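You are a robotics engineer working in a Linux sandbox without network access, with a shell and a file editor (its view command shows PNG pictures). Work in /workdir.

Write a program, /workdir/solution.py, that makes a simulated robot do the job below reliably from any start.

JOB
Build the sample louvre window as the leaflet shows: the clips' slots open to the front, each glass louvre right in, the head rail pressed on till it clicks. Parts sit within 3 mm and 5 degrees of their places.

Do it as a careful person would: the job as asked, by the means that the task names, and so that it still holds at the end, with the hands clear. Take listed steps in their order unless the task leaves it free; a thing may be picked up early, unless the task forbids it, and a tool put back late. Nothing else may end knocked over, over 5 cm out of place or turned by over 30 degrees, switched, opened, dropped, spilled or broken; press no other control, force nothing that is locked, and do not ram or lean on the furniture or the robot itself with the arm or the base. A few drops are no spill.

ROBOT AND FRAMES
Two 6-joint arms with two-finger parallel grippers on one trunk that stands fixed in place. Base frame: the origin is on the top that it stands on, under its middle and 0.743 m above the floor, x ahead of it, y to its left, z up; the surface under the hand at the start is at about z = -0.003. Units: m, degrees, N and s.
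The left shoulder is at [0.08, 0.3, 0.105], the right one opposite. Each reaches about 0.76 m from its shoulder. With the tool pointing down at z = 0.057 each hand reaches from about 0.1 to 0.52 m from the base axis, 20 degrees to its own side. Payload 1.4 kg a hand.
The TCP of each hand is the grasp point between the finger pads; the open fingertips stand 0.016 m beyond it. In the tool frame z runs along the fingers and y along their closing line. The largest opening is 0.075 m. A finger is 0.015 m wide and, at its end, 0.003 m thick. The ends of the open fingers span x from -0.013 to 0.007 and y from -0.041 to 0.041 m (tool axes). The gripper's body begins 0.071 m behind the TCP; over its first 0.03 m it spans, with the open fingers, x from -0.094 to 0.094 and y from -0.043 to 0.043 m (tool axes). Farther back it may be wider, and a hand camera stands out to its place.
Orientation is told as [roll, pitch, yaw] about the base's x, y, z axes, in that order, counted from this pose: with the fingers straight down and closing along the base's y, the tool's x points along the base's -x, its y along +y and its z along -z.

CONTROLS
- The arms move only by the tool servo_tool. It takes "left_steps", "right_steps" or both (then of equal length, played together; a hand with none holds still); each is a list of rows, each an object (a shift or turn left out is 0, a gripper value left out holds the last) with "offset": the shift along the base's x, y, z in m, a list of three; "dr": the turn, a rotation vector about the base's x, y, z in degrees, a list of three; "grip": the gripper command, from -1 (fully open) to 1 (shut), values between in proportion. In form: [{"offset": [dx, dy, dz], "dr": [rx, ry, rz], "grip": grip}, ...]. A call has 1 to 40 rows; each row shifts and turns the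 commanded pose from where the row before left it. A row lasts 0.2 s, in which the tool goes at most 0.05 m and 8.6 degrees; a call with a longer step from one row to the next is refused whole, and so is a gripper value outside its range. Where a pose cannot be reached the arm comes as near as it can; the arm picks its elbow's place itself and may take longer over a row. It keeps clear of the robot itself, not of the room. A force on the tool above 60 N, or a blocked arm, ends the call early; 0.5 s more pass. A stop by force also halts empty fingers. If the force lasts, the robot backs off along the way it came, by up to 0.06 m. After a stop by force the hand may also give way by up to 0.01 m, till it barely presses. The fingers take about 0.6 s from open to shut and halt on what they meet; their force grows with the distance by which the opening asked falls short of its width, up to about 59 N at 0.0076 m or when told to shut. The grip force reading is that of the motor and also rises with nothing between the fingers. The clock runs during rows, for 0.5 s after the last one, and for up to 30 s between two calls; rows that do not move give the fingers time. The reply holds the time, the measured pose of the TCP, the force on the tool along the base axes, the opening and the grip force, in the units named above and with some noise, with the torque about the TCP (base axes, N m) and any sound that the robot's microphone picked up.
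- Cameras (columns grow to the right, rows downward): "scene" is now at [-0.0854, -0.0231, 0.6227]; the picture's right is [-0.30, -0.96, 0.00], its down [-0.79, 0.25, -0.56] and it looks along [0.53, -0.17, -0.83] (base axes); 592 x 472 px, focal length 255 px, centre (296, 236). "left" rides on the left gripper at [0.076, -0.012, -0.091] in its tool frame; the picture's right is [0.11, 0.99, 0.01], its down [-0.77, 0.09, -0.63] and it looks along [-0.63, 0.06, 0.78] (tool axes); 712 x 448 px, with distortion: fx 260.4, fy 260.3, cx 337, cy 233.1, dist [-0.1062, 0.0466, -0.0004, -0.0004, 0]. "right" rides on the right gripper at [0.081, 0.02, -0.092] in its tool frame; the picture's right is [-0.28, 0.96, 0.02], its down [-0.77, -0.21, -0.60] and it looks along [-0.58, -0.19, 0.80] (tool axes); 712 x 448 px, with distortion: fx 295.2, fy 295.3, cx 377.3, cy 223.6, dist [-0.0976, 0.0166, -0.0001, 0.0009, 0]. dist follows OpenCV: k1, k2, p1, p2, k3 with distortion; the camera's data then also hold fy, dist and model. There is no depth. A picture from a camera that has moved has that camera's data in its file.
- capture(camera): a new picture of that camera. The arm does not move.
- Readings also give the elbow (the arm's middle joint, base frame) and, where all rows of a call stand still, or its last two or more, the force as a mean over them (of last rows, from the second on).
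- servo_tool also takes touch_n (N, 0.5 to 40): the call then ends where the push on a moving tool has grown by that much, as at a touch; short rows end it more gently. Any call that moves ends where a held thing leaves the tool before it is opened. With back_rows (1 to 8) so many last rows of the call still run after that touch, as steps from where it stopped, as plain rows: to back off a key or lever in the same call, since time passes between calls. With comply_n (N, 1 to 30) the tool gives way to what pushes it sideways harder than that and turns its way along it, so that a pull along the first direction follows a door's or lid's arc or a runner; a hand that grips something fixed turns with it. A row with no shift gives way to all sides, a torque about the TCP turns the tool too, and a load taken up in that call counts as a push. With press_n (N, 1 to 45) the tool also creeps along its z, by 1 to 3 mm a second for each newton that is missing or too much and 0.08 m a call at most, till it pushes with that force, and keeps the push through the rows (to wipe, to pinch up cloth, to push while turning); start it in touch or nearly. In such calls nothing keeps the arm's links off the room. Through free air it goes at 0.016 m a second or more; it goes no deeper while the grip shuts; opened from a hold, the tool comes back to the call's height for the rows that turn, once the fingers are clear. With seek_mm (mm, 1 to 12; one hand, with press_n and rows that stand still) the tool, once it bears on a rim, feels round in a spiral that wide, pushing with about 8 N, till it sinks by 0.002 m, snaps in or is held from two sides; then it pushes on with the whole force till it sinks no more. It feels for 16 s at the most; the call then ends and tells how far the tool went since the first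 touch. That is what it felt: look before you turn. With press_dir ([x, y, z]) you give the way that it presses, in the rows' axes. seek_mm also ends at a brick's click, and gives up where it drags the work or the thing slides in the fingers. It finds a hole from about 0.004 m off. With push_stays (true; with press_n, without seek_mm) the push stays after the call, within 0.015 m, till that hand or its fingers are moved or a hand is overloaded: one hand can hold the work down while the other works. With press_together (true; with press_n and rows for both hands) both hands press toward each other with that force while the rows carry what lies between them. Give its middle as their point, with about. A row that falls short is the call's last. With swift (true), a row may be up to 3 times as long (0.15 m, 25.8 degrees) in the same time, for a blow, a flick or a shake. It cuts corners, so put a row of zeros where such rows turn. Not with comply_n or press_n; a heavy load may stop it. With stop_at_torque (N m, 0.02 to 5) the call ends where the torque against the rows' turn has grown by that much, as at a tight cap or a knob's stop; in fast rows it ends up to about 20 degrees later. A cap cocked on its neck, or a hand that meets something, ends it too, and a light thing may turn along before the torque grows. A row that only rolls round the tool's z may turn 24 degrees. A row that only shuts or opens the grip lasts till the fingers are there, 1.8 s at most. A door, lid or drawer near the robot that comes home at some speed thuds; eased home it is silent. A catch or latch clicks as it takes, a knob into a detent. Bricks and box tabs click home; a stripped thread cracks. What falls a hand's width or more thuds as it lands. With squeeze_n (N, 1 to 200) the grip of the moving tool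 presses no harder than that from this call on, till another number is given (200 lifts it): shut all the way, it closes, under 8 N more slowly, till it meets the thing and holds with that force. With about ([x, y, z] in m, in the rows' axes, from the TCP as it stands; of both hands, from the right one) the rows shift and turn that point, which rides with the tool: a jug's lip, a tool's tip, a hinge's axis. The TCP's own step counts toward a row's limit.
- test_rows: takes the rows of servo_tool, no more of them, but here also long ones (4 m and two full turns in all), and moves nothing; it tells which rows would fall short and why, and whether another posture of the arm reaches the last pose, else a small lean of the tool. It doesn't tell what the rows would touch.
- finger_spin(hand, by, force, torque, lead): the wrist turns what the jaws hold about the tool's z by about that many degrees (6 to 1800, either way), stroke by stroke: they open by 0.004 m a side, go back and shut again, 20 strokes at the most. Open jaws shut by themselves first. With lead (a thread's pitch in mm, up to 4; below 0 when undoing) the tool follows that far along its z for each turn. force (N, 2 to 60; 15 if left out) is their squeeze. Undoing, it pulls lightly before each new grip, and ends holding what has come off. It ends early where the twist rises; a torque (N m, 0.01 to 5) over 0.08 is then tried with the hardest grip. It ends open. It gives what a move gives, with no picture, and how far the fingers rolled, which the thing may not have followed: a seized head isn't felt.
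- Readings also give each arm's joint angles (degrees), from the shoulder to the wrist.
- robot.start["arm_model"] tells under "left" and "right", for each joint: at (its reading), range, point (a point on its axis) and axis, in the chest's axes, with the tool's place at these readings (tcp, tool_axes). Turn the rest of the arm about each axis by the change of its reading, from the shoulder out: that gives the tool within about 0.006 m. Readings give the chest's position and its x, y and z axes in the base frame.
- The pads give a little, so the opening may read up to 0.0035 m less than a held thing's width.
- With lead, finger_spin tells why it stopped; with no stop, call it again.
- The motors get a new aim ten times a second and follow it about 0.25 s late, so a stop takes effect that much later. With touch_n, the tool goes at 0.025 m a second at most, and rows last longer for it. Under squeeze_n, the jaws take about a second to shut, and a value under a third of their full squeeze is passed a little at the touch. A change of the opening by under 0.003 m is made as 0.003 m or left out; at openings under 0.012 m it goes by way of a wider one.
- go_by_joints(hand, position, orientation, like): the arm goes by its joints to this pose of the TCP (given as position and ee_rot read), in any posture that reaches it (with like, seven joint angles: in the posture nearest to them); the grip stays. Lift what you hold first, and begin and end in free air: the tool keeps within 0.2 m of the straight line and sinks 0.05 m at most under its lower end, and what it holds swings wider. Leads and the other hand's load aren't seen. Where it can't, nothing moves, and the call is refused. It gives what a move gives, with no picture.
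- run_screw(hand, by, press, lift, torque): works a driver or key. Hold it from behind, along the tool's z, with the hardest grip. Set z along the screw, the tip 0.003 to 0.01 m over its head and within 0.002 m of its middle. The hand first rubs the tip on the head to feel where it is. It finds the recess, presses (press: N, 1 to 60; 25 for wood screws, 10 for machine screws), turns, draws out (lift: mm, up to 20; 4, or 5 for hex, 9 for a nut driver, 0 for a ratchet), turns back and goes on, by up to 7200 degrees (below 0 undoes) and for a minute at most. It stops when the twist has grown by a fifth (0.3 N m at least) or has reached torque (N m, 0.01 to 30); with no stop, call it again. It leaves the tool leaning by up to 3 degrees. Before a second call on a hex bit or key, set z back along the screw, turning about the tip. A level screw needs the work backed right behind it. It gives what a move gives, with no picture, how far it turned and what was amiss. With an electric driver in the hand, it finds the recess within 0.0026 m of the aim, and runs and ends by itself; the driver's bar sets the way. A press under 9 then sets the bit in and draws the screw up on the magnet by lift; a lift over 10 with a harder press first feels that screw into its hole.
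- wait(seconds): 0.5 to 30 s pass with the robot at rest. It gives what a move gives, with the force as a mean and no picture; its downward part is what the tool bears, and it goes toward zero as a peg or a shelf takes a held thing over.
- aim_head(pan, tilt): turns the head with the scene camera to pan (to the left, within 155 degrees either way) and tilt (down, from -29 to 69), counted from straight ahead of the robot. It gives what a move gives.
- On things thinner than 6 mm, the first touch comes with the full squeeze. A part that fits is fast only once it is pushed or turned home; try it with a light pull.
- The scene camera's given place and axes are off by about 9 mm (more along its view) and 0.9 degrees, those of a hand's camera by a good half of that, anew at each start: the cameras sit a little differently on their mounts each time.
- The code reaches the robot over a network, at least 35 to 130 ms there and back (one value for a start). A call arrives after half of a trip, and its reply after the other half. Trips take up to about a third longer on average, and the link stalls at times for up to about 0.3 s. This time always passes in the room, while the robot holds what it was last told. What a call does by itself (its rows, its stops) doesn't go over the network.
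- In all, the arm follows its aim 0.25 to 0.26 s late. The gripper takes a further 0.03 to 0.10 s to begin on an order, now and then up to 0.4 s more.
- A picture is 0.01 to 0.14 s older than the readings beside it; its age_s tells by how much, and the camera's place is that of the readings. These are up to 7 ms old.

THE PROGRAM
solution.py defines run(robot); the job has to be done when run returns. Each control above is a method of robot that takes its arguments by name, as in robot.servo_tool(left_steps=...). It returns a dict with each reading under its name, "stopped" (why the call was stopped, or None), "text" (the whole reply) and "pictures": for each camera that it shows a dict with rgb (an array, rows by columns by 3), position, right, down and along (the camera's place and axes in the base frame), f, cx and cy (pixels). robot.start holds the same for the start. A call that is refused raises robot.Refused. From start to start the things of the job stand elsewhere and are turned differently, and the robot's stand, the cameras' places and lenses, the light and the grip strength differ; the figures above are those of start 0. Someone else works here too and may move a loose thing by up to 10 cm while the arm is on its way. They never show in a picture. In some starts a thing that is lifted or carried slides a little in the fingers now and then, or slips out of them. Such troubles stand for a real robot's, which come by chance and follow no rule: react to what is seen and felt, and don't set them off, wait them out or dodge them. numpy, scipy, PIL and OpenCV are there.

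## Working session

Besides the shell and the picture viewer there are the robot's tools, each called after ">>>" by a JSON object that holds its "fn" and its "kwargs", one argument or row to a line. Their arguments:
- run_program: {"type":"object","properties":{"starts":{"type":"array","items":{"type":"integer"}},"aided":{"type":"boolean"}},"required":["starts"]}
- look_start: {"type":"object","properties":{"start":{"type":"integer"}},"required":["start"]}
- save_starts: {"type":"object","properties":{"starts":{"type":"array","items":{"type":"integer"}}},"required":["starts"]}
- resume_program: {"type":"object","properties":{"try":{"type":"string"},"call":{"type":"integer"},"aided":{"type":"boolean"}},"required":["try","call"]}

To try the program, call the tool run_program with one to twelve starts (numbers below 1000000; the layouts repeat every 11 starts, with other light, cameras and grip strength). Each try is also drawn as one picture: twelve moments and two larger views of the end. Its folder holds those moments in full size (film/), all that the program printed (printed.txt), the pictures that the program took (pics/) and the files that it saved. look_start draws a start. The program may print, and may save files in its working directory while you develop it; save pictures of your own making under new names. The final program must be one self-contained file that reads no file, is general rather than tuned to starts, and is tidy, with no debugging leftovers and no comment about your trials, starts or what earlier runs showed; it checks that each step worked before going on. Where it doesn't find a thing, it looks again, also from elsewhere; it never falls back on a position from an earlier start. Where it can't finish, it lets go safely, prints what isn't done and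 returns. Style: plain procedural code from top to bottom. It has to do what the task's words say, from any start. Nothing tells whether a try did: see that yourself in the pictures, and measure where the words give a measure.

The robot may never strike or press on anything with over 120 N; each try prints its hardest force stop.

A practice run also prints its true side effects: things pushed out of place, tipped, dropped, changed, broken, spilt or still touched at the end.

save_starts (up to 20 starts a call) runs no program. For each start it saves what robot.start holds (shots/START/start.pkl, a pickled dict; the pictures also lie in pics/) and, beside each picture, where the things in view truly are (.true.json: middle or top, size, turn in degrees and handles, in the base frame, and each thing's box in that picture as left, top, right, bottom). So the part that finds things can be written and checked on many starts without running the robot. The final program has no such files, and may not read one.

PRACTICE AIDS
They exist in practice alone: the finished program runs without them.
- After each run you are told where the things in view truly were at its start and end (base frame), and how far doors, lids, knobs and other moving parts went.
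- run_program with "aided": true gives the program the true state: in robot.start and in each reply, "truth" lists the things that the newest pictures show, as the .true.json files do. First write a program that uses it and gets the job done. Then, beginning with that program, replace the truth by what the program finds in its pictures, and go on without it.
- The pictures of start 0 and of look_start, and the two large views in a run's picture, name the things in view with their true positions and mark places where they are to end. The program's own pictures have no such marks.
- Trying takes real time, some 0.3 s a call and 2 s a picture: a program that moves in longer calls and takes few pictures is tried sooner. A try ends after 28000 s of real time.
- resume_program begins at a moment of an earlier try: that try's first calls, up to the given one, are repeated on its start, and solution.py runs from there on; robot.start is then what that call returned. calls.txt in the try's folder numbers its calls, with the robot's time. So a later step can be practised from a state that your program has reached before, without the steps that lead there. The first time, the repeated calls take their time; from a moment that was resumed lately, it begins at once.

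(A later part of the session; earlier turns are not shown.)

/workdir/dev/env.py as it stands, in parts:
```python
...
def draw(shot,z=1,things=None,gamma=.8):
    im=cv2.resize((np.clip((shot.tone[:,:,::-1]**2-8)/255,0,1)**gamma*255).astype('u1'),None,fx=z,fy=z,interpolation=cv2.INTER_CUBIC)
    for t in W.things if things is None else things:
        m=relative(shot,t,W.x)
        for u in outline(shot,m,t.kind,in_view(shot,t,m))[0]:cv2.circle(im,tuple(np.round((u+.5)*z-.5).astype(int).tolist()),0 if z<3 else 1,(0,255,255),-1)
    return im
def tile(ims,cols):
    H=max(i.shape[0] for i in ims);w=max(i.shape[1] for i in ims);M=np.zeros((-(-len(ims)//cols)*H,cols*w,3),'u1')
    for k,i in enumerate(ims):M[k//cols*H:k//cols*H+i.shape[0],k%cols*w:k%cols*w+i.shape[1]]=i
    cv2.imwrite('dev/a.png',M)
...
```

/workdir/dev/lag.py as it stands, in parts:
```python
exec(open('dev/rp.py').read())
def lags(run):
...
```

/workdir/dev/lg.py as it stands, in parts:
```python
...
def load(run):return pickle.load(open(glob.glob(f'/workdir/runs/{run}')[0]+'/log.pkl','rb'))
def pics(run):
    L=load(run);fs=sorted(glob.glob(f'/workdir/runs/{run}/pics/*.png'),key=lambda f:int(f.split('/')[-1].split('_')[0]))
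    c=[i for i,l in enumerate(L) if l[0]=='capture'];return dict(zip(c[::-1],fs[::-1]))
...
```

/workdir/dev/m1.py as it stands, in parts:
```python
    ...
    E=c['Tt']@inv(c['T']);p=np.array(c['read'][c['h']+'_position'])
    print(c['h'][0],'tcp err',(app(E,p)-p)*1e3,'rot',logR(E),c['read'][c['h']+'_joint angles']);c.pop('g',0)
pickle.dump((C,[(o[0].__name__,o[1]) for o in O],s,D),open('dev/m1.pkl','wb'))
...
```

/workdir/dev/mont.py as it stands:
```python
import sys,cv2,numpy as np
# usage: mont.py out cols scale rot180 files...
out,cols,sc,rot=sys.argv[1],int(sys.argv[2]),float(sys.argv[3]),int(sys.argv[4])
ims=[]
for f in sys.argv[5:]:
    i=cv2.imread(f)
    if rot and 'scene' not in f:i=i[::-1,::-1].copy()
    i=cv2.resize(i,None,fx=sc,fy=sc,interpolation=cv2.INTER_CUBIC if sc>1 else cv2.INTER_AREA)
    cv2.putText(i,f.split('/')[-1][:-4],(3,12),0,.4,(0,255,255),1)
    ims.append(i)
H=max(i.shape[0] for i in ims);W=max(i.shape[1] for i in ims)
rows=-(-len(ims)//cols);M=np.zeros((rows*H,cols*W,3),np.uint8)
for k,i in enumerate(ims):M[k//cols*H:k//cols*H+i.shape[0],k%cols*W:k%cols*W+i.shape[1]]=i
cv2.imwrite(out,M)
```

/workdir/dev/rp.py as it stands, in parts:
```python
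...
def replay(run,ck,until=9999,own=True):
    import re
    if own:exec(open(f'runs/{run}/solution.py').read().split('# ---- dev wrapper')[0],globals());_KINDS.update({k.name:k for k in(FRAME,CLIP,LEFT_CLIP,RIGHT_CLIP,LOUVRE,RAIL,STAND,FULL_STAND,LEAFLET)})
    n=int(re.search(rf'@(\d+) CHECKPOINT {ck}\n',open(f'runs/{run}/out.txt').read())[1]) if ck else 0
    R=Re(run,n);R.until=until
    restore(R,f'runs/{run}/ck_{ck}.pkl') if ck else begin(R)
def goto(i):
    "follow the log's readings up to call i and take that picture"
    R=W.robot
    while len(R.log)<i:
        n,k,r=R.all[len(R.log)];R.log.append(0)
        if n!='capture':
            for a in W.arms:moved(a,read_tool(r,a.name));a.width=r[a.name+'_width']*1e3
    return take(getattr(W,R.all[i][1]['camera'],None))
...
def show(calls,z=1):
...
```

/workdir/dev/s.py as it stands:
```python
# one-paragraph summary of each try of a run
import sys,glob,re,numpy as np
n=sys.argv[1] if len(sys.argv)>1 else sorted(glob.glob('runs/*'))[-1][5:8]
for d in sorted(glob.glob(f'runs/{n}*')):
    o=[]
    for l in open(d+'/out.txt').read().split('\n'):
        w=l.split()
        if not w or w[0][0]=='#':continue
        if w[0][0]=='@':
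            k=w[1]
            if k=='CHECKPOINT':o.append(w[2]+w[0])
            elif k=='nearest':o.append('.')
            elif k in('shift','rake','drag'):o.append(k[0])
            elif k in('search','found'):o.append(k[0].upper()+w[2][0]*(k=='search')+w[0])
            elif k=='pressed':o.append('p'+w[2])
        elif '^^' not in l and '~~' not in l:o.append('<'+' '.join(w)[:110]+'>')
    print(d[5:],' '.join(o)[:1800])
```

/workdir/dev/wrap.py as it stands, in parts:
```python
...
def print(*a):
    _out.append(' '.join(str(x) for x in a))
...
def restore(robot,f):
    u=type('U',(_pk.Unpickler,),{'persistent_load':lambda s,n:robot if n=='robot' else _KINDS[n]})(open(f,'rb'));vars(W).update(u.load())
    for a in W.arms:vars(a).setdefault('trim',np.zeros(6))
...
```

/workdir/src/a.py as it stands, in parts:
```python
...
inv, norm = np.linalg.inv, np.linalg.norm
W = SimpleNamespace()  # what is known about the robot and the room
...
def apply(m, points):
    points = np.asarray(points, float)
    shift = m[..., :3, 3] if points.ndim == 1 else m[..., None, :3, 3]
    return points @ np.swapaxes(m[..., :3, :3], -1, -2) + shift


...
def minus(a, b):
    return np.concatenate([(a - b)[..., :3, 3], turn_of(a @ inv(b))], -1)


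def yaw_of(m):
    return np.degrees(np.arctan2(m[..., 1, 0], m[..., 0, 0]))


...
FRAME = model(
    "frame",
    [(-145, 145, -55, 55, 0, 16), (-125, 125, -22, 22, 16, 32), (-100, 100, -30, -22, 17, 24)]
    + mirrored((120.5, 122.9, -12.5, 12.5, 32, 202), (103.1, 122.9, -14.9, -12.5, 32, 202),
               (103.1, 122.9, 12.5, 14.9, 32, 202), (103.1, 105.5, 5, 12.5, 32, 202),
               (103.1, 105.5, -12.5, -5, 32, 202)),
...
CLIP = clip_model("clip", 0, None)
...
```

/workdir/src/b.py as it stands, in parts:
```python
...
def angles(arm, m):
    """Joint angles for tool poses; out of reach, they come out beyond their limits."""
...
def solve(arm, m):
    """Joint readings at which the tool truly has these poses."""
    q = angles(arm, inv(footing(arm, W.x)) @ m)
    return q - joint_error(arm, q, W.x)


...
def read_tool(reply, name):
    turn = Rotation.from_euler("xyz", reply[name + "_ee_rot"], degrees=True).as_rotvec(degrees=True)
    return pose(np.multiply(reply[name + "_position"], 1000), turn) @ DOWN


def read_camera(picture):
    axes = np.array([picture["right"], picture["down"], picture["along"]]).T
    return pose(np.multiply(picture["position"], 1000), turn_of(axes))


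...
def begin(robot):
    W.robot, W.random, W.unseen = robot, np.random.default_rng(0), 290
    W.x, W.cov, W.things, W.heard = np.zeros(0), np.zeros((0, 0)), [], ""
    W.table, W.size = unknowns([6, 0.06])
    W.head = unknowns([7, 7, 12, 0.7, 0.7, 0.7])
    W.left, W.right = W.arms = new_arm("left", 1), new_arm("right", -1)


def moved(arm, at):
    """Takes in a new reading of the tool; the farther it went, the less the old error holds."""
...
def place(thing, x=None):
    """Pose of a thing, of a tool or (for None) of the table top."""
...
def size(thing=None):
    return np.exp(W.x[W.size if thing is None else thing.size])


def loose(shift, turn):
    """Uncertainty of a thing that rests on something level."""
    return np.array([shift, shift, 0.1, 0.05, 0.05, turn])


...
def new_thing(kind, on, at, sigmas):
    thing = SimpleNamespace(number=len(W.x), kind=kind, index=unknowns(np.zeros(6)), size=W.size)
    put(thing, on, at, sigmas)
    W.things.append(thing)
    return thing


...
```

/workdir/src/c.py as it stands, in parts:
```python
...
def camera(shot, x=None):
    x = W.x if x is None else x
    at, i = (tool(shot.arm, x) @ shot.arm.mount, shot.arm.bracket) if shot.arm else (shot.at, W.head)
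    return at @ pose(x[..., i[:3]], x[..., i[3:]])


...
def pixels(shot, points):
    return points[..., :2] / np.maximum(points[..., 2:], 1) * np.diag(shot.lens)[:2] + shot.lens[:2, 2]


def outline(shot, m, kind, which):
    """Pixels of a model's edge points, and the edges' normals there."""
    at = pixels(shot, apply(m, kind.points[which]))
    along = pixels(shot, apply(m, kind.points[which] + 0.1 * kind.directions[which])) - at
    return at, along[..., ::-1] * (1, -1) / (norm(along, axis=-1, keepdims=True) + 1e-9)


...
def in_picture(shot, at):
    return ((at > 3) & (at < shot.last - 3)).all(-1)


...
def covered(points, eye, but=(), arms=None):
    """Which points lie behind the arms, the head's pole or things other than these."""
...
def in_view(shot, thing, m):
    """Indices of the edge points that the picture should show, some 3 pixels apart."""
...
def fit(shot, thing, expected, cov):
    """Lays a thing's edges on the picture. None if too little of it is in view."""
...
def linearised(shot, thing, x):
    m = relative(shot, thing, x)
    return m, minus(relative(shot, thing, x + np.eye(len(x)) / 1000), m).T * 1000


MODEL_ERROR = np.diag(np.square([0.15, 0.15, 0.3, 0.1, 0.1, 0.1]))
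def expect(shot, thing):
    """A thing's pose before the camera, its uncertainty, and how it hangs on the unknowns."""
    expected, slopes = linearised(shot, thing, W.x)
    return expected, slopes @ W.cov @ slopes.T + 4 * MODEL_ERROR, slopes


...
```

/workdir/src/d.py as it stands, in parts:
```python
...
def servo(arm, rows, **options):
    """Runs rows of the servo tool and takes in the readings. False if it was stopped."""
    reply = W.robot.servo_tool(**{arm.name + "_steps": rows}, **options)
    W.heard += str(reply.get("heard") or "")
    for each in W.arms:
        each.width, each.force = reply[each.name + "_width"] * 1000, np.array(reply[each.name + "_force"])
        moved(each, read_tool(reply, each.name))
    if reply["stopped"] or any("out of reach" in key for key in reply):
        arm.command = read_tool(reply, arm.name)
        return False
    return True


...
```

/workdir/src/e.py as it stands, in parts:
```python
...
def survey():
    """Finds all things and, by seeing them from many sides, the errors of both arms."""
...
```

>>> {"fn": "run_program", "kwargs": {
  "starts": [44,46,54,58]
}}

```text
start 44: the program ran to its end; ended at 1012 s after 528 calls; force stops 0; side effects: none; picture: runs/036_start44/film.png
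truly, at the start (base frame, m): louvre frame middle [0.324, -0.162, 0.094], turned -155.0 degrees; left blade clip middle [0.518, -0.406, 0.016], turned -76.0 degrees; right blade clip middle [0.069, -0.081, 0.016], turned 124.0 degrees; glass louvre middle [0.33, 0.125, 0.038], turned 129.0 degrees; left blade clip middle [0.12, -0.133, 0.016], turned 130.0 degrees; right blade clip middle [0.395, -0.431, 0.016], turned -87.0 degrees; glass louvre middle [0.301, 0.102, 0.038], turned 129.0 degrees; left blade clip middle [0.107, 0.095, 0.016], turned -42.0 degrees; right blade clip middle [0.165, -0.047, 0.016], turned -6.0 degrees; glass louvre middle [0.273, 0.079, 0.038], turned 129.0 degrees; left blade clip middle [0.415, -0.51, 0.016], turned 135.0 degrees; right blade clip middle [0.367, -0.327, 0.016], turned 93.0 degrees; glass louvre middle [0.245, 0.056, 0.038], turned 129.0 degrees; head rail middle [0.605, -0.337, 0.009], turned 111.0 degrees; leaflet middle [0.264, -0.601, 0.129], turned 128.0 degrees; blade stand middle [0.287, 0.09, 0.009], turned 129.0 degrees
truly, at the end (base frame, m): louvre frame middle [0.399, -0.187, 0.094], turned -161.0 degrees; left blade clip middle [0.493, -0.156, 0.161], turned -161.0 degrees; right blade clip middle [0.305, -0.219, 0.085], turned -161.0 degrees; glass louvre middle [0.395, -0.174, 0.052], turned -161.0 degrees; left blade clip middle [0.493, -0.156, 0.123], turned -161.0 degrees; right blade clip middle [0.305, -0.219, 0.161], turned -162.0 degrees; glass louvre middle [0.395, -0.174, 0.09], turned -161.0 degrees; left blade clip middle [0.493, -0.156, 0.046], turned -161.0 degrees; right blade clip middle [0.305, -0.219, 0.123], turned -162.0 degrees; glass louvre middle [0.395, -0.174, 0.128],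 turned -161.0 degrees; left blade clip middle [0.493, -0.156, 0.085], turned -161.0 degrees; right blade clip middle [0.305, -0.219, 0.046], turned -161.0 degrees; glass louvre middle [0.395, -0.174, 0.167], turned -161.0 degrees; head rail middle [0.399, -0.187, 0.194], turned 19.0 degrees; blade stand middle [0.287, 0.09, 0.009], turned 129.0 degrees; leaflet middle [0.264, -0.601, 0.129], turned 128.0 degrees

start 46: the program ran to its end; ended at 773 s after 374 calls; force stops 0; side effects: none; picture: runs/036_start46/film.png
truly, at the start (base frame, m): louvre frame middle [0.31, -0.101, 0.092], turned -129.0 degrees; left blade clip middle [0.571, -0.282, 0.017], turned 13.0 degrees; right blade clip middle [0.197, 0.025, 0.017], turned -53.0 degrees; glass louvre middle [0.305, 0.206, 0.038], turned 124.0 degrees; left blade clip middle [0.63, -0.231, 0.017], turned 149.0 degrees; right blade clip middle [0.568, -0.392, 0.017], turned 120.0 degrees; glass louvre middle [0.276, 0.186, 0.038], turned 124.0 degrees; left blade clip middle [0.073, 0.11, 0.017], turned 137.0 degrees; right blade clip middle [0.452, -0.237, 0.017], turned -34.0 degrees; glass louvre middle [0.247, 0.167, 0.038], turned 124.0 degrees; left blade clip middle [0.094, -0.119, 0.017], turned -121.0 degrees; right blade clip middle [0.128, 0.022, 0.017], turned 159.0 degrees; glass louvre middle [0.218, 0.147, 0.038], turned 124.0 degrees; head rail middle [0.647, -0.128, 0.01], turned 154.0 degrees; blade stand middle [0.262, 0.177, 0.01], turned 124.0 degrees; leaflet middle [0.524, -0.554, 0.121], turned 150.0 degrees
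truly, at the end (base frame, m): louvre frame middle [0.336, -0.145, 0.092], turned -150.0 degrees; left blade clip middle [0.418, -0.098, 0.12], turned -148.0 degrees; right blade clip middle [0.253, -0.193, 0.046], turned -151.0 degrees; glass louvre middle [0.305, 0.206, 0.038], turned 124.0 degrees; left blade clip middle [0.418, -0.098, 0.083], turned -149.0 degrees; right blade clip middle [0.253, -0.193, 0.083], turned -152.0 degrees; glass louvre middle [0.329, -0.134, 0.125], turned 30.0 degrees; left blade clip middle [0.073, 0.11, 0.017], turned 137.0 degrees; right blade clip middle [0.452, -0.237, 0.017], turned -34.0 degrees; glass louvre middle [0.329, -0.134, 0.088], turned 30.0 degrees; right blade clip middle [0.253, -0.193, 0.12], turned -152.0 degrees; glass louvre middle [0.33, -0.133, 0.051], turned 30.0 degrees; head rail middle [0.647, -0.128, 0.01], turned 154.0 degrees; blade stand middle [0.262, 0.177, 0.01], turned 124.0 degrees

start 54: the program ran to its end; ended at 463 s after 221 calls; force stops 0; side effects: none; picture: runs/036_start54/film.png
truly, at the start (base frame, m): louvre frame middle [0.426, -0.134, 0.099], turned 63.0 degrees; left blade clip middle [0.666, -0.35, 0.016], turned -27.0 degrees; right blade clip middle [0.703, -0.272, 0.016], turned -43.0 degrees; glass louvre middle [0.374, 0.205, 0.039], turned 157.0 degrees; left blade clip middle [0.243, 0.011, 0.016], turned -24.0 degrees; right blade clip middle [0.178, 0.122, 0.016], turned 0.0 degrees; glass louvre middle [0.359, 0.169, 0.039], turned 157.0 degrees; left blade clip middle [0.064, -0.09, 0.016], turned 166.0 degrees; right blade clip middle [0.626, -0.221, 0.016], turned 28.0 degrees; glass louvre middle [0.343, 0.133, 0.039], turned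 157.0 degrees; left blade clip middle [0.249, -0.111, 0.016], turned -171.0 degrees; right blade clip middle [0.565, -0.303, 0.016], turned 152.0 degrees; glass louvre middle [0.328, 0.097, 0.039], turned 157.0 degrees; head rail middle [0.751, -0.153, 0.008], turned 112.0 degrees; blade stand middle [0.351, 0.151, 0.009], turned 157.0 degrees; leaflet middle [0.568, -0.527, 0.127], turned 134.0 degrees
truly, at the end (base frame, m): louvre frame middle [0.381, -0.168, 0.099], turned -158.0 degrees; left blade clip middle [0.666, -0.35, 0.016], turned -27.0 degrees; right blade clip middle [0.703, -0.272, 0.016], turned -43.0 degrees; glass louvre middle [0.364, -0.106, 0.072], turned -180.0 degrees; left blade clip middle [0.243, 0.011, 0.016], turned -24.0 degrees; right blade clip middle [0.178, 0.122, 0.016], turned 0.0 degrees; glass louvre middle [0.359, 0.169, 0.039], turned 157.0 degrees; left blade clip middle [0.064, -0.09, 0.016], turned 166.0 degrees; right blade clip middle [0.626, -0.221, 0.016], turned 28.0 degrees; glass louvre middle [0.343, 0.133, 0.039], turned 157.0 degrees; left blade clip middle [0.479, -0.128, 0.049], turned -158.0 degrees; right blade clip middle [0.283, -0.208, 0.049], turned -157.0 degrees; glass louvre middle [0.328, 0.097, 0.039], turned 157.0 degrees; head rail middle [0.751, -0.153, 0.008], turned 112.0 degrees; blade stand middle [0.351, 0.151, 0.009], turned 157.0 degrees

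start 58: the program ran to its end; ended at 567 s after 207 calls; force stops 0; side effects: none; picture: runs/036_start58/film.png
truly, at the start (base frame, m): louvre frame middle [0.484, -0.154, 0.101], turned 48.0 degrees; left blade clip middle [0.679, -0.245, 0.013], turned 29.0 degrees; right blade clip middle [0.696, -0.39, 0.013], turned 84.0 degrees; glass louvre middle [0.367, 0.176, 0.038], turned 149.0 degrees; left blade clip middle [0.363, -0.044, 0.013], turned -173.0 degrees; right blade clip middle [0.603, -0.192, 0.013], turned -36.0 degrees; glass louvre middle [0.346, 0.141, 0.038], turned 149.0 degrees; left blade clip middle [0.115, -0.09, 0.013], turned 148.0 degrees; right blade clip middle [0.225, -0.051, 0.013], turned 123.0 degrees; glass louvre middle [0.324, 0.106, 0.038], turned 149.0 degrees; left blade clip middle [0.166, 0.038, 0.013], turned 21.0 degrees; right blade clip middle [0.567, -0.297, 0.013], turned 10.0 degrees; glass louvre middle [0.303, 0.071, 0.038], turned 149.0 degrees; head rail middle [0.743, -0.197, 0.006], turned 145.0 degrees; blade stand middle [0.335, 0.123, 0.006], turned 149.0 degrees; leaflet middle [0.531, -0.508, 0.116], turned 156.0 degrees
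truly, at the end (base frame, m): louvre frame middle [0.401, -0.168, 0.101], turned -159.0 degrees; left blade clip middle [0.679, -0.245, 0.013], turned 29.0 degrees; right blade clip middle [0.696, -0.39, 0.013], turned 84.0 degrees; glass louvre middle [0.367, 0.176, 0.038], turned 149.0 degrees; left blade clip middle [0.075, 0.107, 0.013], turned -82.0 degrees; right blade clip middle [0.603, -0.192, 0.013], turned -36.0 degrees; glass louvre middle [0.346, 0.141, 0.038], turned 149.0 degrees; left blade clip middle [0.115, -0.09, 0.013], turned 148.0 degrees; right blade clip middle [0.225, -0.051, 0.013], turned 123.0 degrees; glass louvre middle [0.324, 0.106, 0.038], turned 149.0 degrees; left blade clip middle [0.166, 0.038, 0.013], turned 21.0 degrees; right blade clip middle [0.569, -0.296, 0.013], turned 1.0 degrees; glass louvre middle [0.303, 0.071, 0.038], turned 149.0 degrees; head rail middle [0.743, -0.197, 0.006], turned 145.0 degrees; blade stand middle [0.335, 0.123, 0.006], turned 149.0 degrees; leaflet middle [0.531, -0.508, 0.116], turned 156.0 degrees
```

```bash
cd /workdir && python dev/s.py
```

```text
036_start44 survey@58 d frame@70 . L0@100 . R0@128 . G0@158 . L1@183 s . R1@223 . G1@254 s . L2@294 s . R2@332 . G2@362 s . L3@401 s . R3@439 . G3@468 r Sh@478 F@482 . p12 <!! 519 ['snap']> p8 <The window is built.> <cpu 96 real 1319 calls 529>
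036_start46 survey@81 d frame@97 s . L0@135 . R0@161 . G0@190 s . . L1@241 . R1@266 . G1@294 . L2@318 . R2@344 . G2@374 <Traceback (most recent call last):> <File "solution.py", line 1763, in run> <try:_run(L)> <File "solution.py", line 1725, in run> <persist(fit_clip, kind, level)> <File "solution.py", line 1698, in persist> <return step(*arguments)> <File "solution.py", line 1547, in fit_clip> <arm, height, clip = W.right, SILL_TOP + level * CLIP_HEIGHT, fetch(spare(kind))> <File "solution.py", line 1339, in fetch> <finals = final_grips(things[0].kind)> <IndexError: list index out of range> <cpu 81 real 957 calls 375>
036_start54 survey@60 s d d frame@109 . L0@136 . <!! 158 ['thud']> R0@161 . <!! 183 ['left hand out of reach, approached as far as the arm can']> <!! 186 ['left hand out of reach, approached as far as the arm can']> <!! 189 ['left hand out of reach, approached as far as the arm can']> <!! 192 ['left hand out of reach, approached as far as the arm can']> <!! 199 ['left hand out of reach, approached as far as the arm can']> Sl@219 <The window is not finished: the louvre is not to be found. Not fitted: head rail, left clip, right clip, right> <cpu 57 real 498 calls 222>
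036_start58 survey@61 s d d frame@104 <Trying again: the left clip did not get to the frame> <Trying again: the left clip did not get to the frame> Sl@151 <The window is not finished: the left clip is not to be found. Not fitted: head rail, right clip, left clip, ri> <cpu 116 real 547 calls 208>
```

```bash
cd /workdir && cat > /tmp/r.py <<'E'
exec(open('dev/rp.py').read())
replay('036_start46',None,82)
_f=find
def find(shot,kind,face=np.eye(4),*a,**k):
    r=_f(shot,kind,face,*a,**k)
    if kind is CLIP:
        print();print(len(W.robot.log)-1,end=' ')
        for p in((73,110,17),(452,-237,17)):
            c=camera(shot);P=apply(inv(c),p)
            if in_picture(shot,pixels(shot,P)) and not covered(np.array([p],float),c[:3,3])[0]:
                print(p[0],'d',round(norm(P)),[round(float(x[0]),2) for x in r if norm(x[1][:3,3]-p)<25],end=' ')
                u=pixels(shot,P)*3;ims.append(cv2.getRectSubPix(draw(shot,3,[]),(200,200),(u[0],u[1])));cv2.putText(ims[-1],str(len(W.robot.log)-1),(2,12),0,.5,(0,255,255))
    return r
ims=[]
def note(*a):
    if a[0]=='letter' and max(a[1])<.8:print(a[1],end='')
try:survey()
except End:pass
tile(ims,7)
E
python /tmp/r.py | awk 'NF>1'
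```

```text
6 452 d 842 [0.55] 
10 73 d 392 [0.74] 452 d 557 [0.57] 
14 452 d 510 [0.63] 
16 73 d 390 [] 452 d 536 [0.57] 
20 452 d 414 [0.61] 
25 73 d 321 [] 
28 73 d 560 [0.5] 
30 452 d 527 [0.48] 
37 452 d 508 [0.59] 
41 73 d 310 [0.27] 
47 452 d 245 [0.6] 
66 73 d 625 [] 
```

View /workdir/dev/a.png

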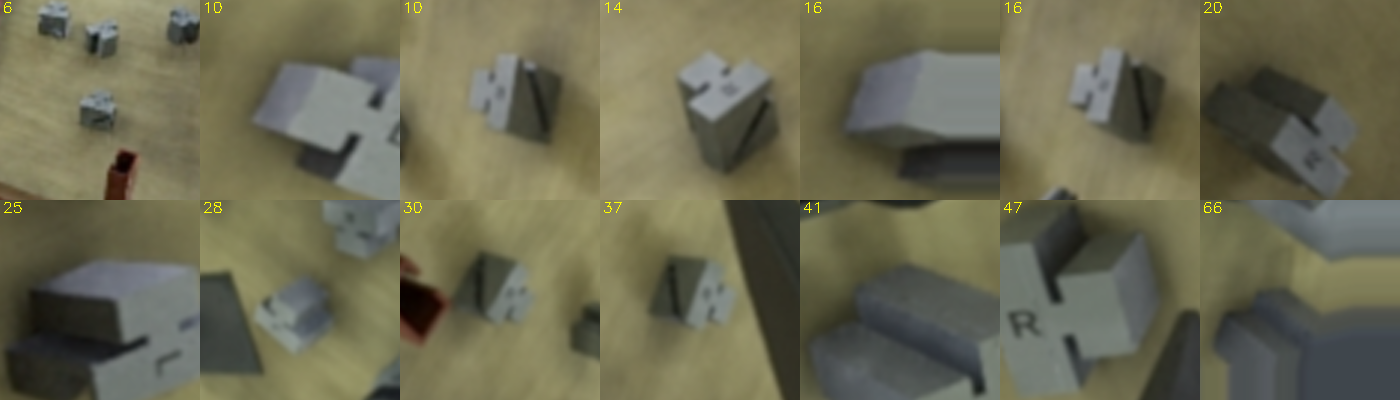

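```bash
cd /workdir && sed -n '1,/CHECKPOINT/p' runs/036_start46/out.txt | grep -v nose | awk '$1~/^#/{n=substr($1,2)+0; if($3~/frame/||(n>=43&&n<=52))printf "%s %s%s %s %s %s; ",$1,$2,substr($3,1,5),$(NF-2),$(NF-1),$NF}'; python dev/mont.py dev/a.png 4 0.5 1 $(python - <<'E'
import sys;sys.path.insert(0,'dev');import lg
P=lg.pics('036_start46');print(*[P[i] for i in sorted(P) if 45<=i<=61][:8])
E
)
```

```text
#6 sframe m0.79 n330 s8; #8 lframe m0.60 n885 s3; #10 lframe m0.62 n835 s3; #12 lframe m0.59 n821 s1; #14 lframe m0.69 n792 s3; #16 lframe m0.57 n823 s1; #18 lframe m0.43 n277 s2; #20 lframe m0.60 n225 s6; #28 rframe m0.57 n559 s11; #30 rframe m0.60 n732 s22; #33 rframe m0.42 n562 s18; #35 rframe m0.25 n742 s11; #37 rframe m0.60 n734 s10; #39 rframe m0.13 n131 s10; #41 rframe m0.53 n65 s8; #43 rframe m0.42 n75 s10; #45 rframe m0.50 n532 s43; #47 rframe m0.58 n286 s8; #47 rclip1 m0.72 n159 s8; #47 rclip1 m0.63 n172 s3; #47 rclip1 m0.75 n133 s3; #49 rleft m0.78 n79 s12; #49 rclip1 m0.82 n152 s0; #51 rframe m0.42 n174 s2; #53 rframe m0.39 n176 s9; #55 rframe m0.27 n162 s16; #57 rframe m0.16 n94 s3; #59 rframe m0.33 n919 s15; #62 rframe m0.12 n340 s3; #64 rframe m0.27 n767 s6; #69 rframe m0.43 n93 s4; #71 rframe m0.24 n497 s16; #76 rframe m0.19 n556 s8; 
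```

View /workdir/dev/a.png

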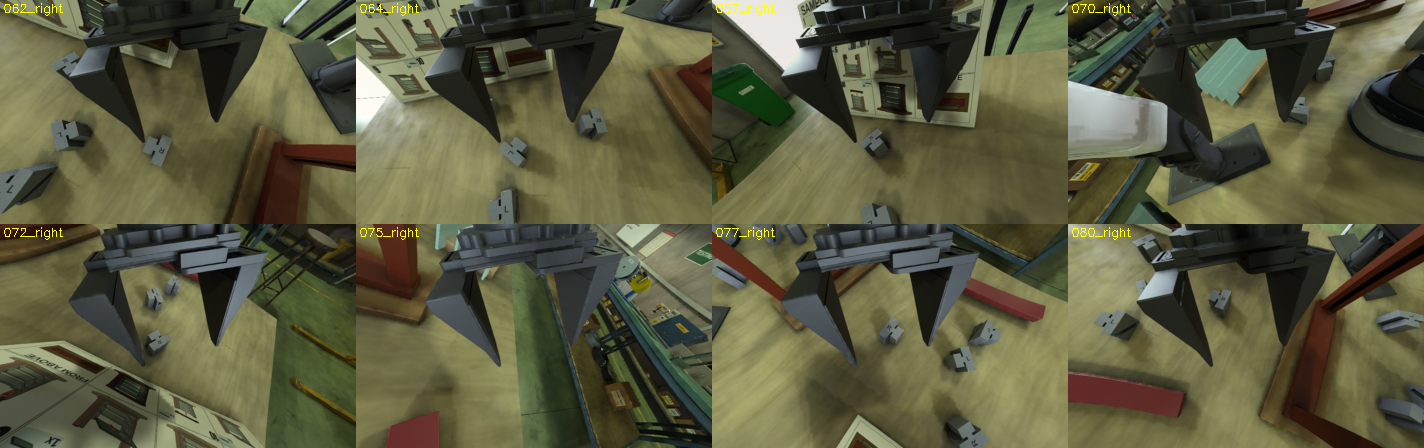

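```bash
cd /workdir && cat > /tmp/r.py <<'E'
exec(open('dev/rp.py').read())
replay('036_start46',None,38);ims=show((28,30,33,35))
def note(*a):pass
def st(t):a=W.right;print(t,W.x[a.offset],W.x[a.sag],W.x[a.play],W.x[a.bracket],W.x[a.base])
_s=study
def study(s):
    _s(s)
    if s and s.arm is W.right:st(len(W.robot.log)-1)
try:survey()
except End:pass
tile([i[::-1,::-1] for i in ims.values()],2)
print(place(W.frame)[:3,3],yaw_of(place(W.frame)),size())
for c in('survey','frame','G0','G2'):restore(W.robot,f'runs/036_start46/ck_{c}.pkl');st(c)
E
python /tmp/r.py | sed 's/  */ /g'
```

```text
28 [ 0.45 -0.45 -0.79 -2.53 -0.78 1.65] [-0. 0. -0.01 -0. -0. -0. ] [-0. -0. 0. 0.01 0. 0. ] [-0.7 5.17 3.22 -0.01 -0.19 -0.09] [-4.53 3.65 -0.16 -0.06 -0.72 0.01]
30 [-0.33 -2.16 -1.08 -1.41 -1.68 1.59] [-0. -0.02 -0.02 -0. -0. -0. ] [ 0. 0.09 -0.15 0. 0.01 0.01] [-3.09 -0.21 2.51 -0.32 -0.14 -0.08] [-3.88 7.26 -0.44 -0.76 -1.41 -0. ]
33 [-0.33 -2.16 -1.08 -1.41 -1.68 1.59] [-0. -0.02 -0.02 -0. -0. -0. ] [ 0. 0.09 -0.15 0. 0.01 0.01] [-3.09 -0.21 2.51 -0.32 -0.14 -0.08] [-3.88 7.26 -0.44 -0.76 -1.41 -0. ]
35 [-0.33 -2.16 -1.08 -1.41 -1.68 1.59] [-0. -0.02 -0.02 -0. -0. -0. ] [ 0. 0.09 -0.15 0. 0.01 0.01] [-3.09 -0.21 2.51 -0.32 -0.14 -0.08] [-3.88 7.26 -0.44 -0.76 -1.41 -0. ]
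37 [-1.06 -2.93 -1.11 -1.06 -2.2 1.23] [-0. -0.05 -0.03 -0. -0. -0. ] [-0. -0.01 -0.1 0.02 0.02 0. ] [-3.5 0.19 3.33 -0.43 -0.19 -0.14] [-2.82 7.92 -0.23 -1.16 -1.49 -0.01]
[302.85 -96.57 0.71] 50.920732256932055 0.9161610700568171
survey [-0.68 -1.04 -1.36 -2.82 -1.43 0.8 ] [ 0. 0.09 -0.03 0.03 0. 0. ] [ 0.15 -0.04 -0.14 0.03 -0.04 -0. ] [-4.32 -1.79 0.75 -0.7 -0.18 -0.17] [-8.69 4.91 -1.88 -0.52 -0.88 -0.01]
frame [-0.62 -1.04 -1.62 -2.51 -1.43 0.97] [ 0. 0.09 -0.02 0.02 0. 0. ] [ 0.12 -0.02 -0.07 0.05 -0.04 0. ] [-3.79 -2.16 0.91 -0.47 -0.05 -0.14] [-8.45 4.29 -1.83 -0.71 -0.88 -0.01]
G0 [ 0.02 -1.29 -0.76 -3.3 -0.58 0.87] [-0. 0.06 0.02 0.08 -0. -0. ] [ 0.11 -0.07 -0.04 0.07 0. 0.03] [-1.15 -1.76 -0.06 -0.3 -0.14 0.34] [-9.26 3.26 -1.19 -0.53 -0.68 0.01]
G2 [ 0.31 -1.07 -0.19 -3.63 -0.23 1.1 ] [ 0. 0.05 -0.01 0.1 0. 0. ] [ 0.06 -0.05 0.01 0.12 0.03 0.07] [-0.43 -1.74 -0.97 -0.08 0.15 0.43] [-9.28 2.19 -1.06 -0.29 -0.88 0.01]
```

View /workdir/dev/a.png

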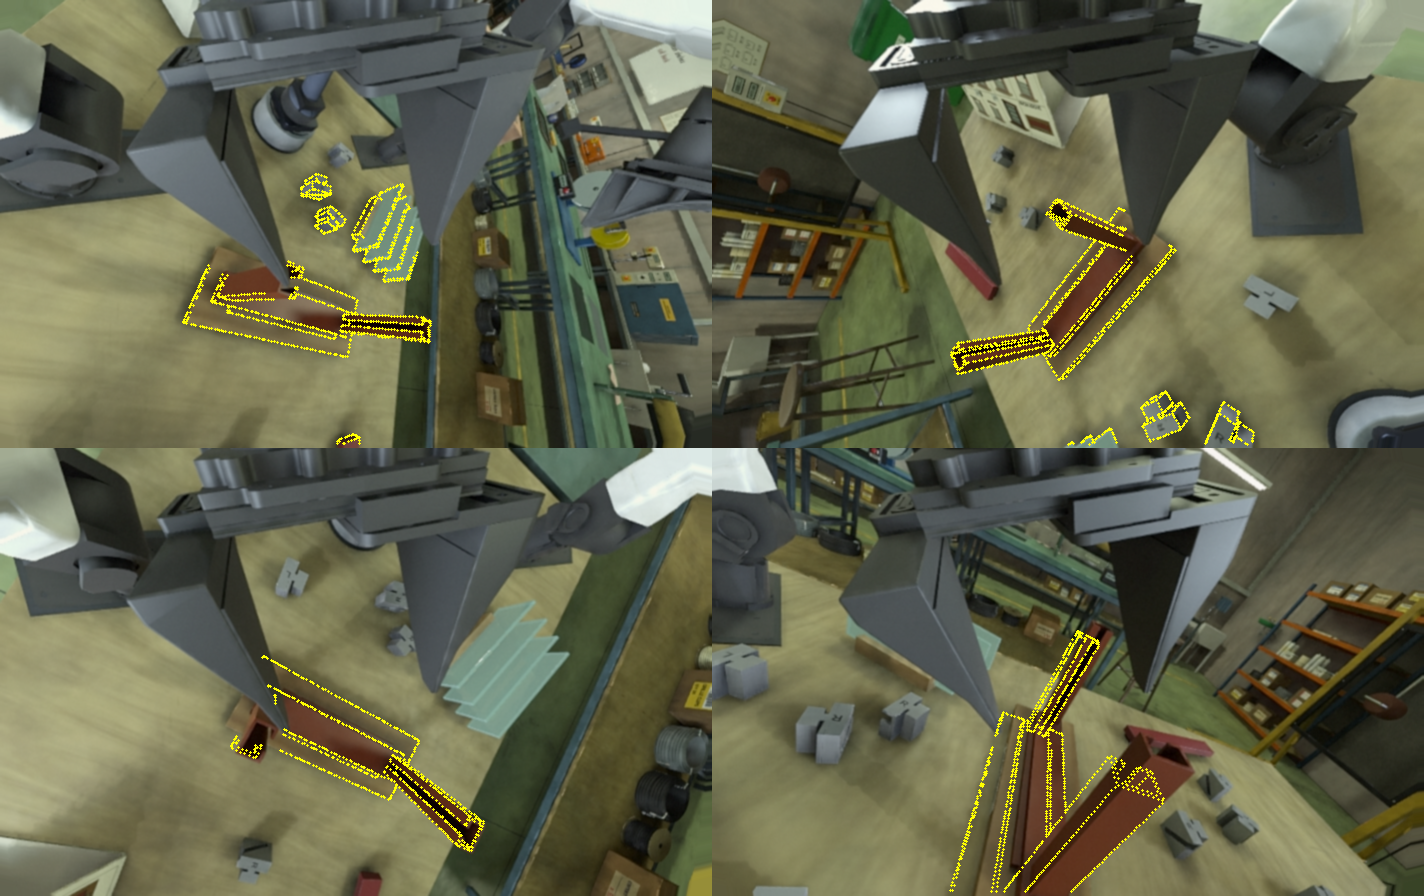

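```bash
cd /workdir && cat > dev/c1.py <<'E'
# wide-prior frame fits of the survey pictures -> dev/cal_<run>.pkl
exec(open('dev/rp.py').read())
import re
for run in sys.argv[1:]:
    replay(run,'survey',own=False);n=len(W.robot.log);R=W.robot;R.log=R.all[:1];out=[]
    for a in W.arms:moved(a,read_tool(R.start,a.name))
    for i in range(n):
        if R.all[i][0]!='capture' or R.all[i][1]['camera']=='scene':continue
        s=goto(i);e,c,_=expect(s,W.frame);P=np.eye(6);P[:3,3:]=np.cross(np.eye(3),e[:3,3]).T*np.pi/180
        fs=[fit(s,W.frame,e,c+k*P@np.diag([25]*3+[1]*3)@P.T) for k in(0,.3,1,3,3)];fs=[f for f in fs if f]
        if not fs:continue
        f=max(fs,key=lambda f:f.match)
        if f.match>.45 and f.count>150:out.append(dict(i=i,arm=s.arm.name,q=s.arm.q,flank=s.arm.flank,pose=f.pose,info=f.information,m=f.match,n=f.count))
    _pk.dump(out,open(f'dev/cal_{run}.pkl','wb'))
E
python dev/c1.py 036_start46; cat > dev/c2.py <<'E'
exec(open('dev/rp.py').read())
from scipy.optimize import least_squares
def batch(run,verbose=True):
    replay(run,'survey',own=False);F=place(W.frame);s0=W.x[W.size];begin(W.robot);W.frame=new_thing(FRAME,None,F,loose(12,3));D=_pk.load(open(f'dev/cal_{run}.pkl','rb'));sg=np.sqrt(np.diag(W.cov));W.x[W.size]=s0
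    def at(d):
        a=getattr(W,d['arm']);a.q,a.flank=d['q'],d['flank'];return SimpleNamespace(arm=a)
    x=W.x.copy();wi=np.r_[W.left.wander,W.right.wander]
    for it in range(8):
        H=np.diag(1/sg**2);g=-x/sg**2;S=[]
        for d in D:
            m,J=linearised(at(d),W.frame,x);r=minus(d['pose'],m);C=inv(d['info'])+MODEL_ERROR+J[:,wi]*sg[wi]**2@J[:,wi].T;J[:,wi]=0
            c=r@inv(C)@r;w=1/(1+c/20) if it>1 else 1;H=H+w*J.T@inv(C)@J;g=g+w*J.T@inv(C)@r;S.append((c,r))
        x=x+np.linalg.solve(H,g)
    if verbose:
        for d,(c,r) in zip(D,S):print(d['i'],d['arm'][0],'m%.2f'%d['m'],d['n'],*d['q'].round().astype(int),'|',round(c),*r.round(1))
    for a in W.arms:print(x[a.offset],x[a.sag],x[a.play],x[a.bracket],x[a.base])
    print(np.exp(x[1]),place(W.frame,x)[:3,3],((x/sg)**2).sum())
for run in sys.argv[1:]:batch(run,len(sys.argv)==2)
E
python dev/c2.py 036_start46 | sed 's/  */ /g'
```

```text
8 l m0.67 986 -17 14 103 60 157 -46 | 4 0.2 -0.7 1.2 0.3 -0.2 -0.1
10 l m0.70 887 -36 -17 98 62 123 -94 | 0 -0.7 -0.2 -0.6 -0.0 -0.1 -0.0
12 l m0.64 921 -30 -21 113 51 120 68 | 2 -0.2 -0.3 0.2 0.0 -0.2 -0.1
14 l m0.71 816 -12 4 100 66 154 -102 | 3 -1.4 0.9 -0.1 -0.3 -0.2 -0.0
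16 l m0.68 841 -22 -5 97 65 140 -77 | 1 0.8 -0.7 -0.7 0.1 0.1 0.0
18 l m0.65 228 -31 16 88 15 128 93 | 13 -1.8 1.4 3.9 0.0 0.7 -0.1
20 l m0.65 217 -33 17 82 18 126 106 | 1 -0.2 -0.5 -0.2 0.0 -0.0 0.2
28 r m0.59 553 64 -52 116 74 118 -110 | 270 6.6 2.9 -5.0 1.2 0.1 -0.1
30 r m0.71 764 27 -43 112 77 73 89 | 4 -1.3 0.9 1.3 -0.2 -0.1 -0.3
33 r m0.63 611 87 -29 119 79 140 -102 | 6 -0.3 0.4 0.1 0.0 -0.5 0.2
35 r m0.76 841 69 -10 102 84 123 -2 | 2 -0.4 0.4 0.1 -0.0 -0.0 0.2
37 r m0.69 757 22 -43 115 73 70 100 | 3 -2.0 1.1 1.0 -0.2 -0.2 -0.2
45 r m0.66 450 -12 33 79 83 60 71 | 20 -2.2 -1.1 1.8 0.1 -0.3 0.3
47 r m0.76 234 -5 36 66 70 77 106 | 27 -3.7 0.3 3.0 0.3 -0.4 0.4
51 r m0.89 213 84 29 72 63 82 83 | 8 -1.5 2.2 3.4 0.2 1.1 -0.9
59 r m0.69 824 7 32 77 75 60 96 | 13 1.2 -0.7 -0.9 -0.1 -0.2 -0.0
62 r m0.78 316 59 50 48 75 122 -100 | 3 -0.7 0.3 -0.7 -0.0 0.0 0.0
64 r m0.75 948 71 5 108 81 97 -19 | 1 -0.2 -0.1 0.3 -0.0 -0.1 -0.2
71 r m0.77 438 -20 -22 128 69 74 114 | 9 1.7 -0.1 -3.4 0.4 0.3 0.2
76 r m0.78 648 78 15 98 55 126 -105 | 9 -0.9 -1.4 -0.1 0.5 -0.5 -0.5
[ 1.27 -0.34 0.08 1.11 0.25 2.21] [ 0. -0.01 -0. -0. 0. 0. ] [ 0.02 0.02 0.02 -0.02 -0.01 0.01] [ 3.65 -1.46 4.59 -0.34 0.05 0.02] [ 5.48 0.11 0.39 0.47 -0.77 0.02]
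[ 1.15 -0.32 -0.73 -3.84 0.09 1.05] [ 0. 0. 0. -0.02 0. 0. ] [ 0.03 -0.03 -0.01 0.04 -0.01 -0.03] [ 1.6 -2.74 -1.28 -0.11 0.36 0.31] [-6.84 -0.14 -0.02 -0.14 -0.5 0.02]
0.9201195317853612 [317.84 -94.94 -0.55] 31.36581641770377
```

```bash
cd /workdir && cat > /tmp/r.py <<'E'
exec(open('dev/rp.py').read())
L=lg.load('036_start46');replay('036_start46',None,own=False)
for i in range(7,82):
    if L[i][0]=='capture' and L[i-1][0]=='servo_tool':
        a=getattr(W,L[i][1]['camera']);p=L[i][2]['pictures'][a.name];d=angles(a,read_camera(p)@inv(a.mount))-angles(a,read_tool(L[i-1][2],a.name))
        if i in(28,30) or abs(d).max()>.2:print(i,p.get('age_s'),d,L[i-1][2][a.name+'_force'],L[i-1][2][a.name+'_joint angles'])
replay('036_start46','G2',own=False);restore(W.robot,'runs/036_start46/ck_survey.pkl');W.robot.log=L[:1];s=goto(28)
e,c,_=expect(s,W.frame);P=np.eye(6);P[:3,3:]=np.cross(np.eye(3),e[:3,3]).T*np.pi/180
fs=[fit(s,W.frame,e,c+k*P@np.diag([25]*3+[1]*3)@P.T) for k in(1,1,1,3,3,3,9,9,9,9)]
for f in fs:print(round(f.match,2),f.count,minus(f.pose,e))
f=max(fs,key=lambda f:f.match);z=4;im=draw(s,z,[]);im0=im.copy()
for u in outline(s,f.pose,FRAME,in_view(s,W.frame,f.pose))[0]:cv2.circle(im,tuple(np.round((u+.5)*z-.5).astype(int).tolist()),1,(0,255,255),-1)
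tile([i[::-1,::-1][940:1460,700:1760] for i in(im0,im)],1)
E
python /tmp/r.py
```

```text
8 0.11 [-0.08  0.16 -0.08  0.17  0.03  0.21] [5.3, 2.1, 1.5] [17.4, 14.0, 0.0, 103.2, 60.3, 23.1, 46.5]
14 0.111 [-0.05 -0.04  0.14 -0.23  0.14 -0.06] [-1.3, -1.0, -1.4] [11.9, 3.5, 0.0, 100.1, 66.5, 26.0, 101.5]
18 0.114 [-0.01 -0.05  0.16 -0.31 -0.04 -0.04] [0.5, -0.5, 1.4] [30.9, 16.0, 0.0, 88.2, 15.5, 51.6, -93.2]
20 0.095 [-0.07 -0.03  0.11 -0.21 -0.03 -0.01] [4.3, -1.2, 1.5] [32.6, 16.8, 0.0, 82.1, 18.7, 54.2, -106.4]
28 0.092 [0.07 0.06 0.01 0.03 0.2  0.09] [1.8, -0.7, 1.4] [63.8, -52.0, 0.0, 115.7, 74.3, 117.4, -109.8]
30 0.096 [ 0.05 -0.06 -0.02 -0.04  0.13  0.03] [-1.3, 1.2, -2.1] [26.7, -43.4, 0.0, 112.0, 76.7, 73.2, 88.6]
43 0.096 [-0.03 -0.07  0.17 -0.23 -0.02  0.02] [2.0, 0.6, 1.1] [-2.2, 30.9, 0.0, 82.8, 44.2, 70.2, 106.4]
59 0.094 [ 0.01 -0.12  0.17 -0.24 -0.02  0.11] [-0.5, 0.7, -0.4] [7.2, 31.6, 0.0, 76.8, 74.6, 60.3, 95.9]
71 0.106 [-0.04 -0.07  0.11 -0.2  -0.05  0.05] [0.2, 1.3, 0.5] [-19.5, -22.4, 0.0, 127.9, 68.9, 74.4, 114.3]
78 0.099 [ 0.04 -0.11  0.3  -0.21  0.16  0.04] [-3.1, 0.8, -1.1] [2.8, 50.5, 0.0, 48.2, 45.6, 97.1, -89.6]
0.58 552 [-6.26 -0.55 -0.16  0.35 -0.77 -0.46]
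0.6 553 [-5.89  0.43 -2.49  0.29 -0.78 -0.4 ]
0.58 551 [-6.22  0.21 -2.02  0.28 -0.72 -0.4 ]
0.58 554 [-6.38 -0.64  0.11  0.35 -0.8  -0.47]
0.6 537 [-5.81  0.28 -2.12  0.32 -0.89 -0.45]
0.59 547 [-5.81  0.14 -1.88  0.36 -1.11 -0.54]
0.58 544 [-6.24 -0.33 -0.67  0.35 -0.81 -0.45]
0.58 553 [-6.1  -0.05 -1.26  0.3  -0.73 -0.41]
0.59 552 [-5.82  0.19 -1.92  0.35 -1.1  -0.56]
0.58 554 [-6.29 -0.59 -0.12  0.36 -0.81 -0.46]
```

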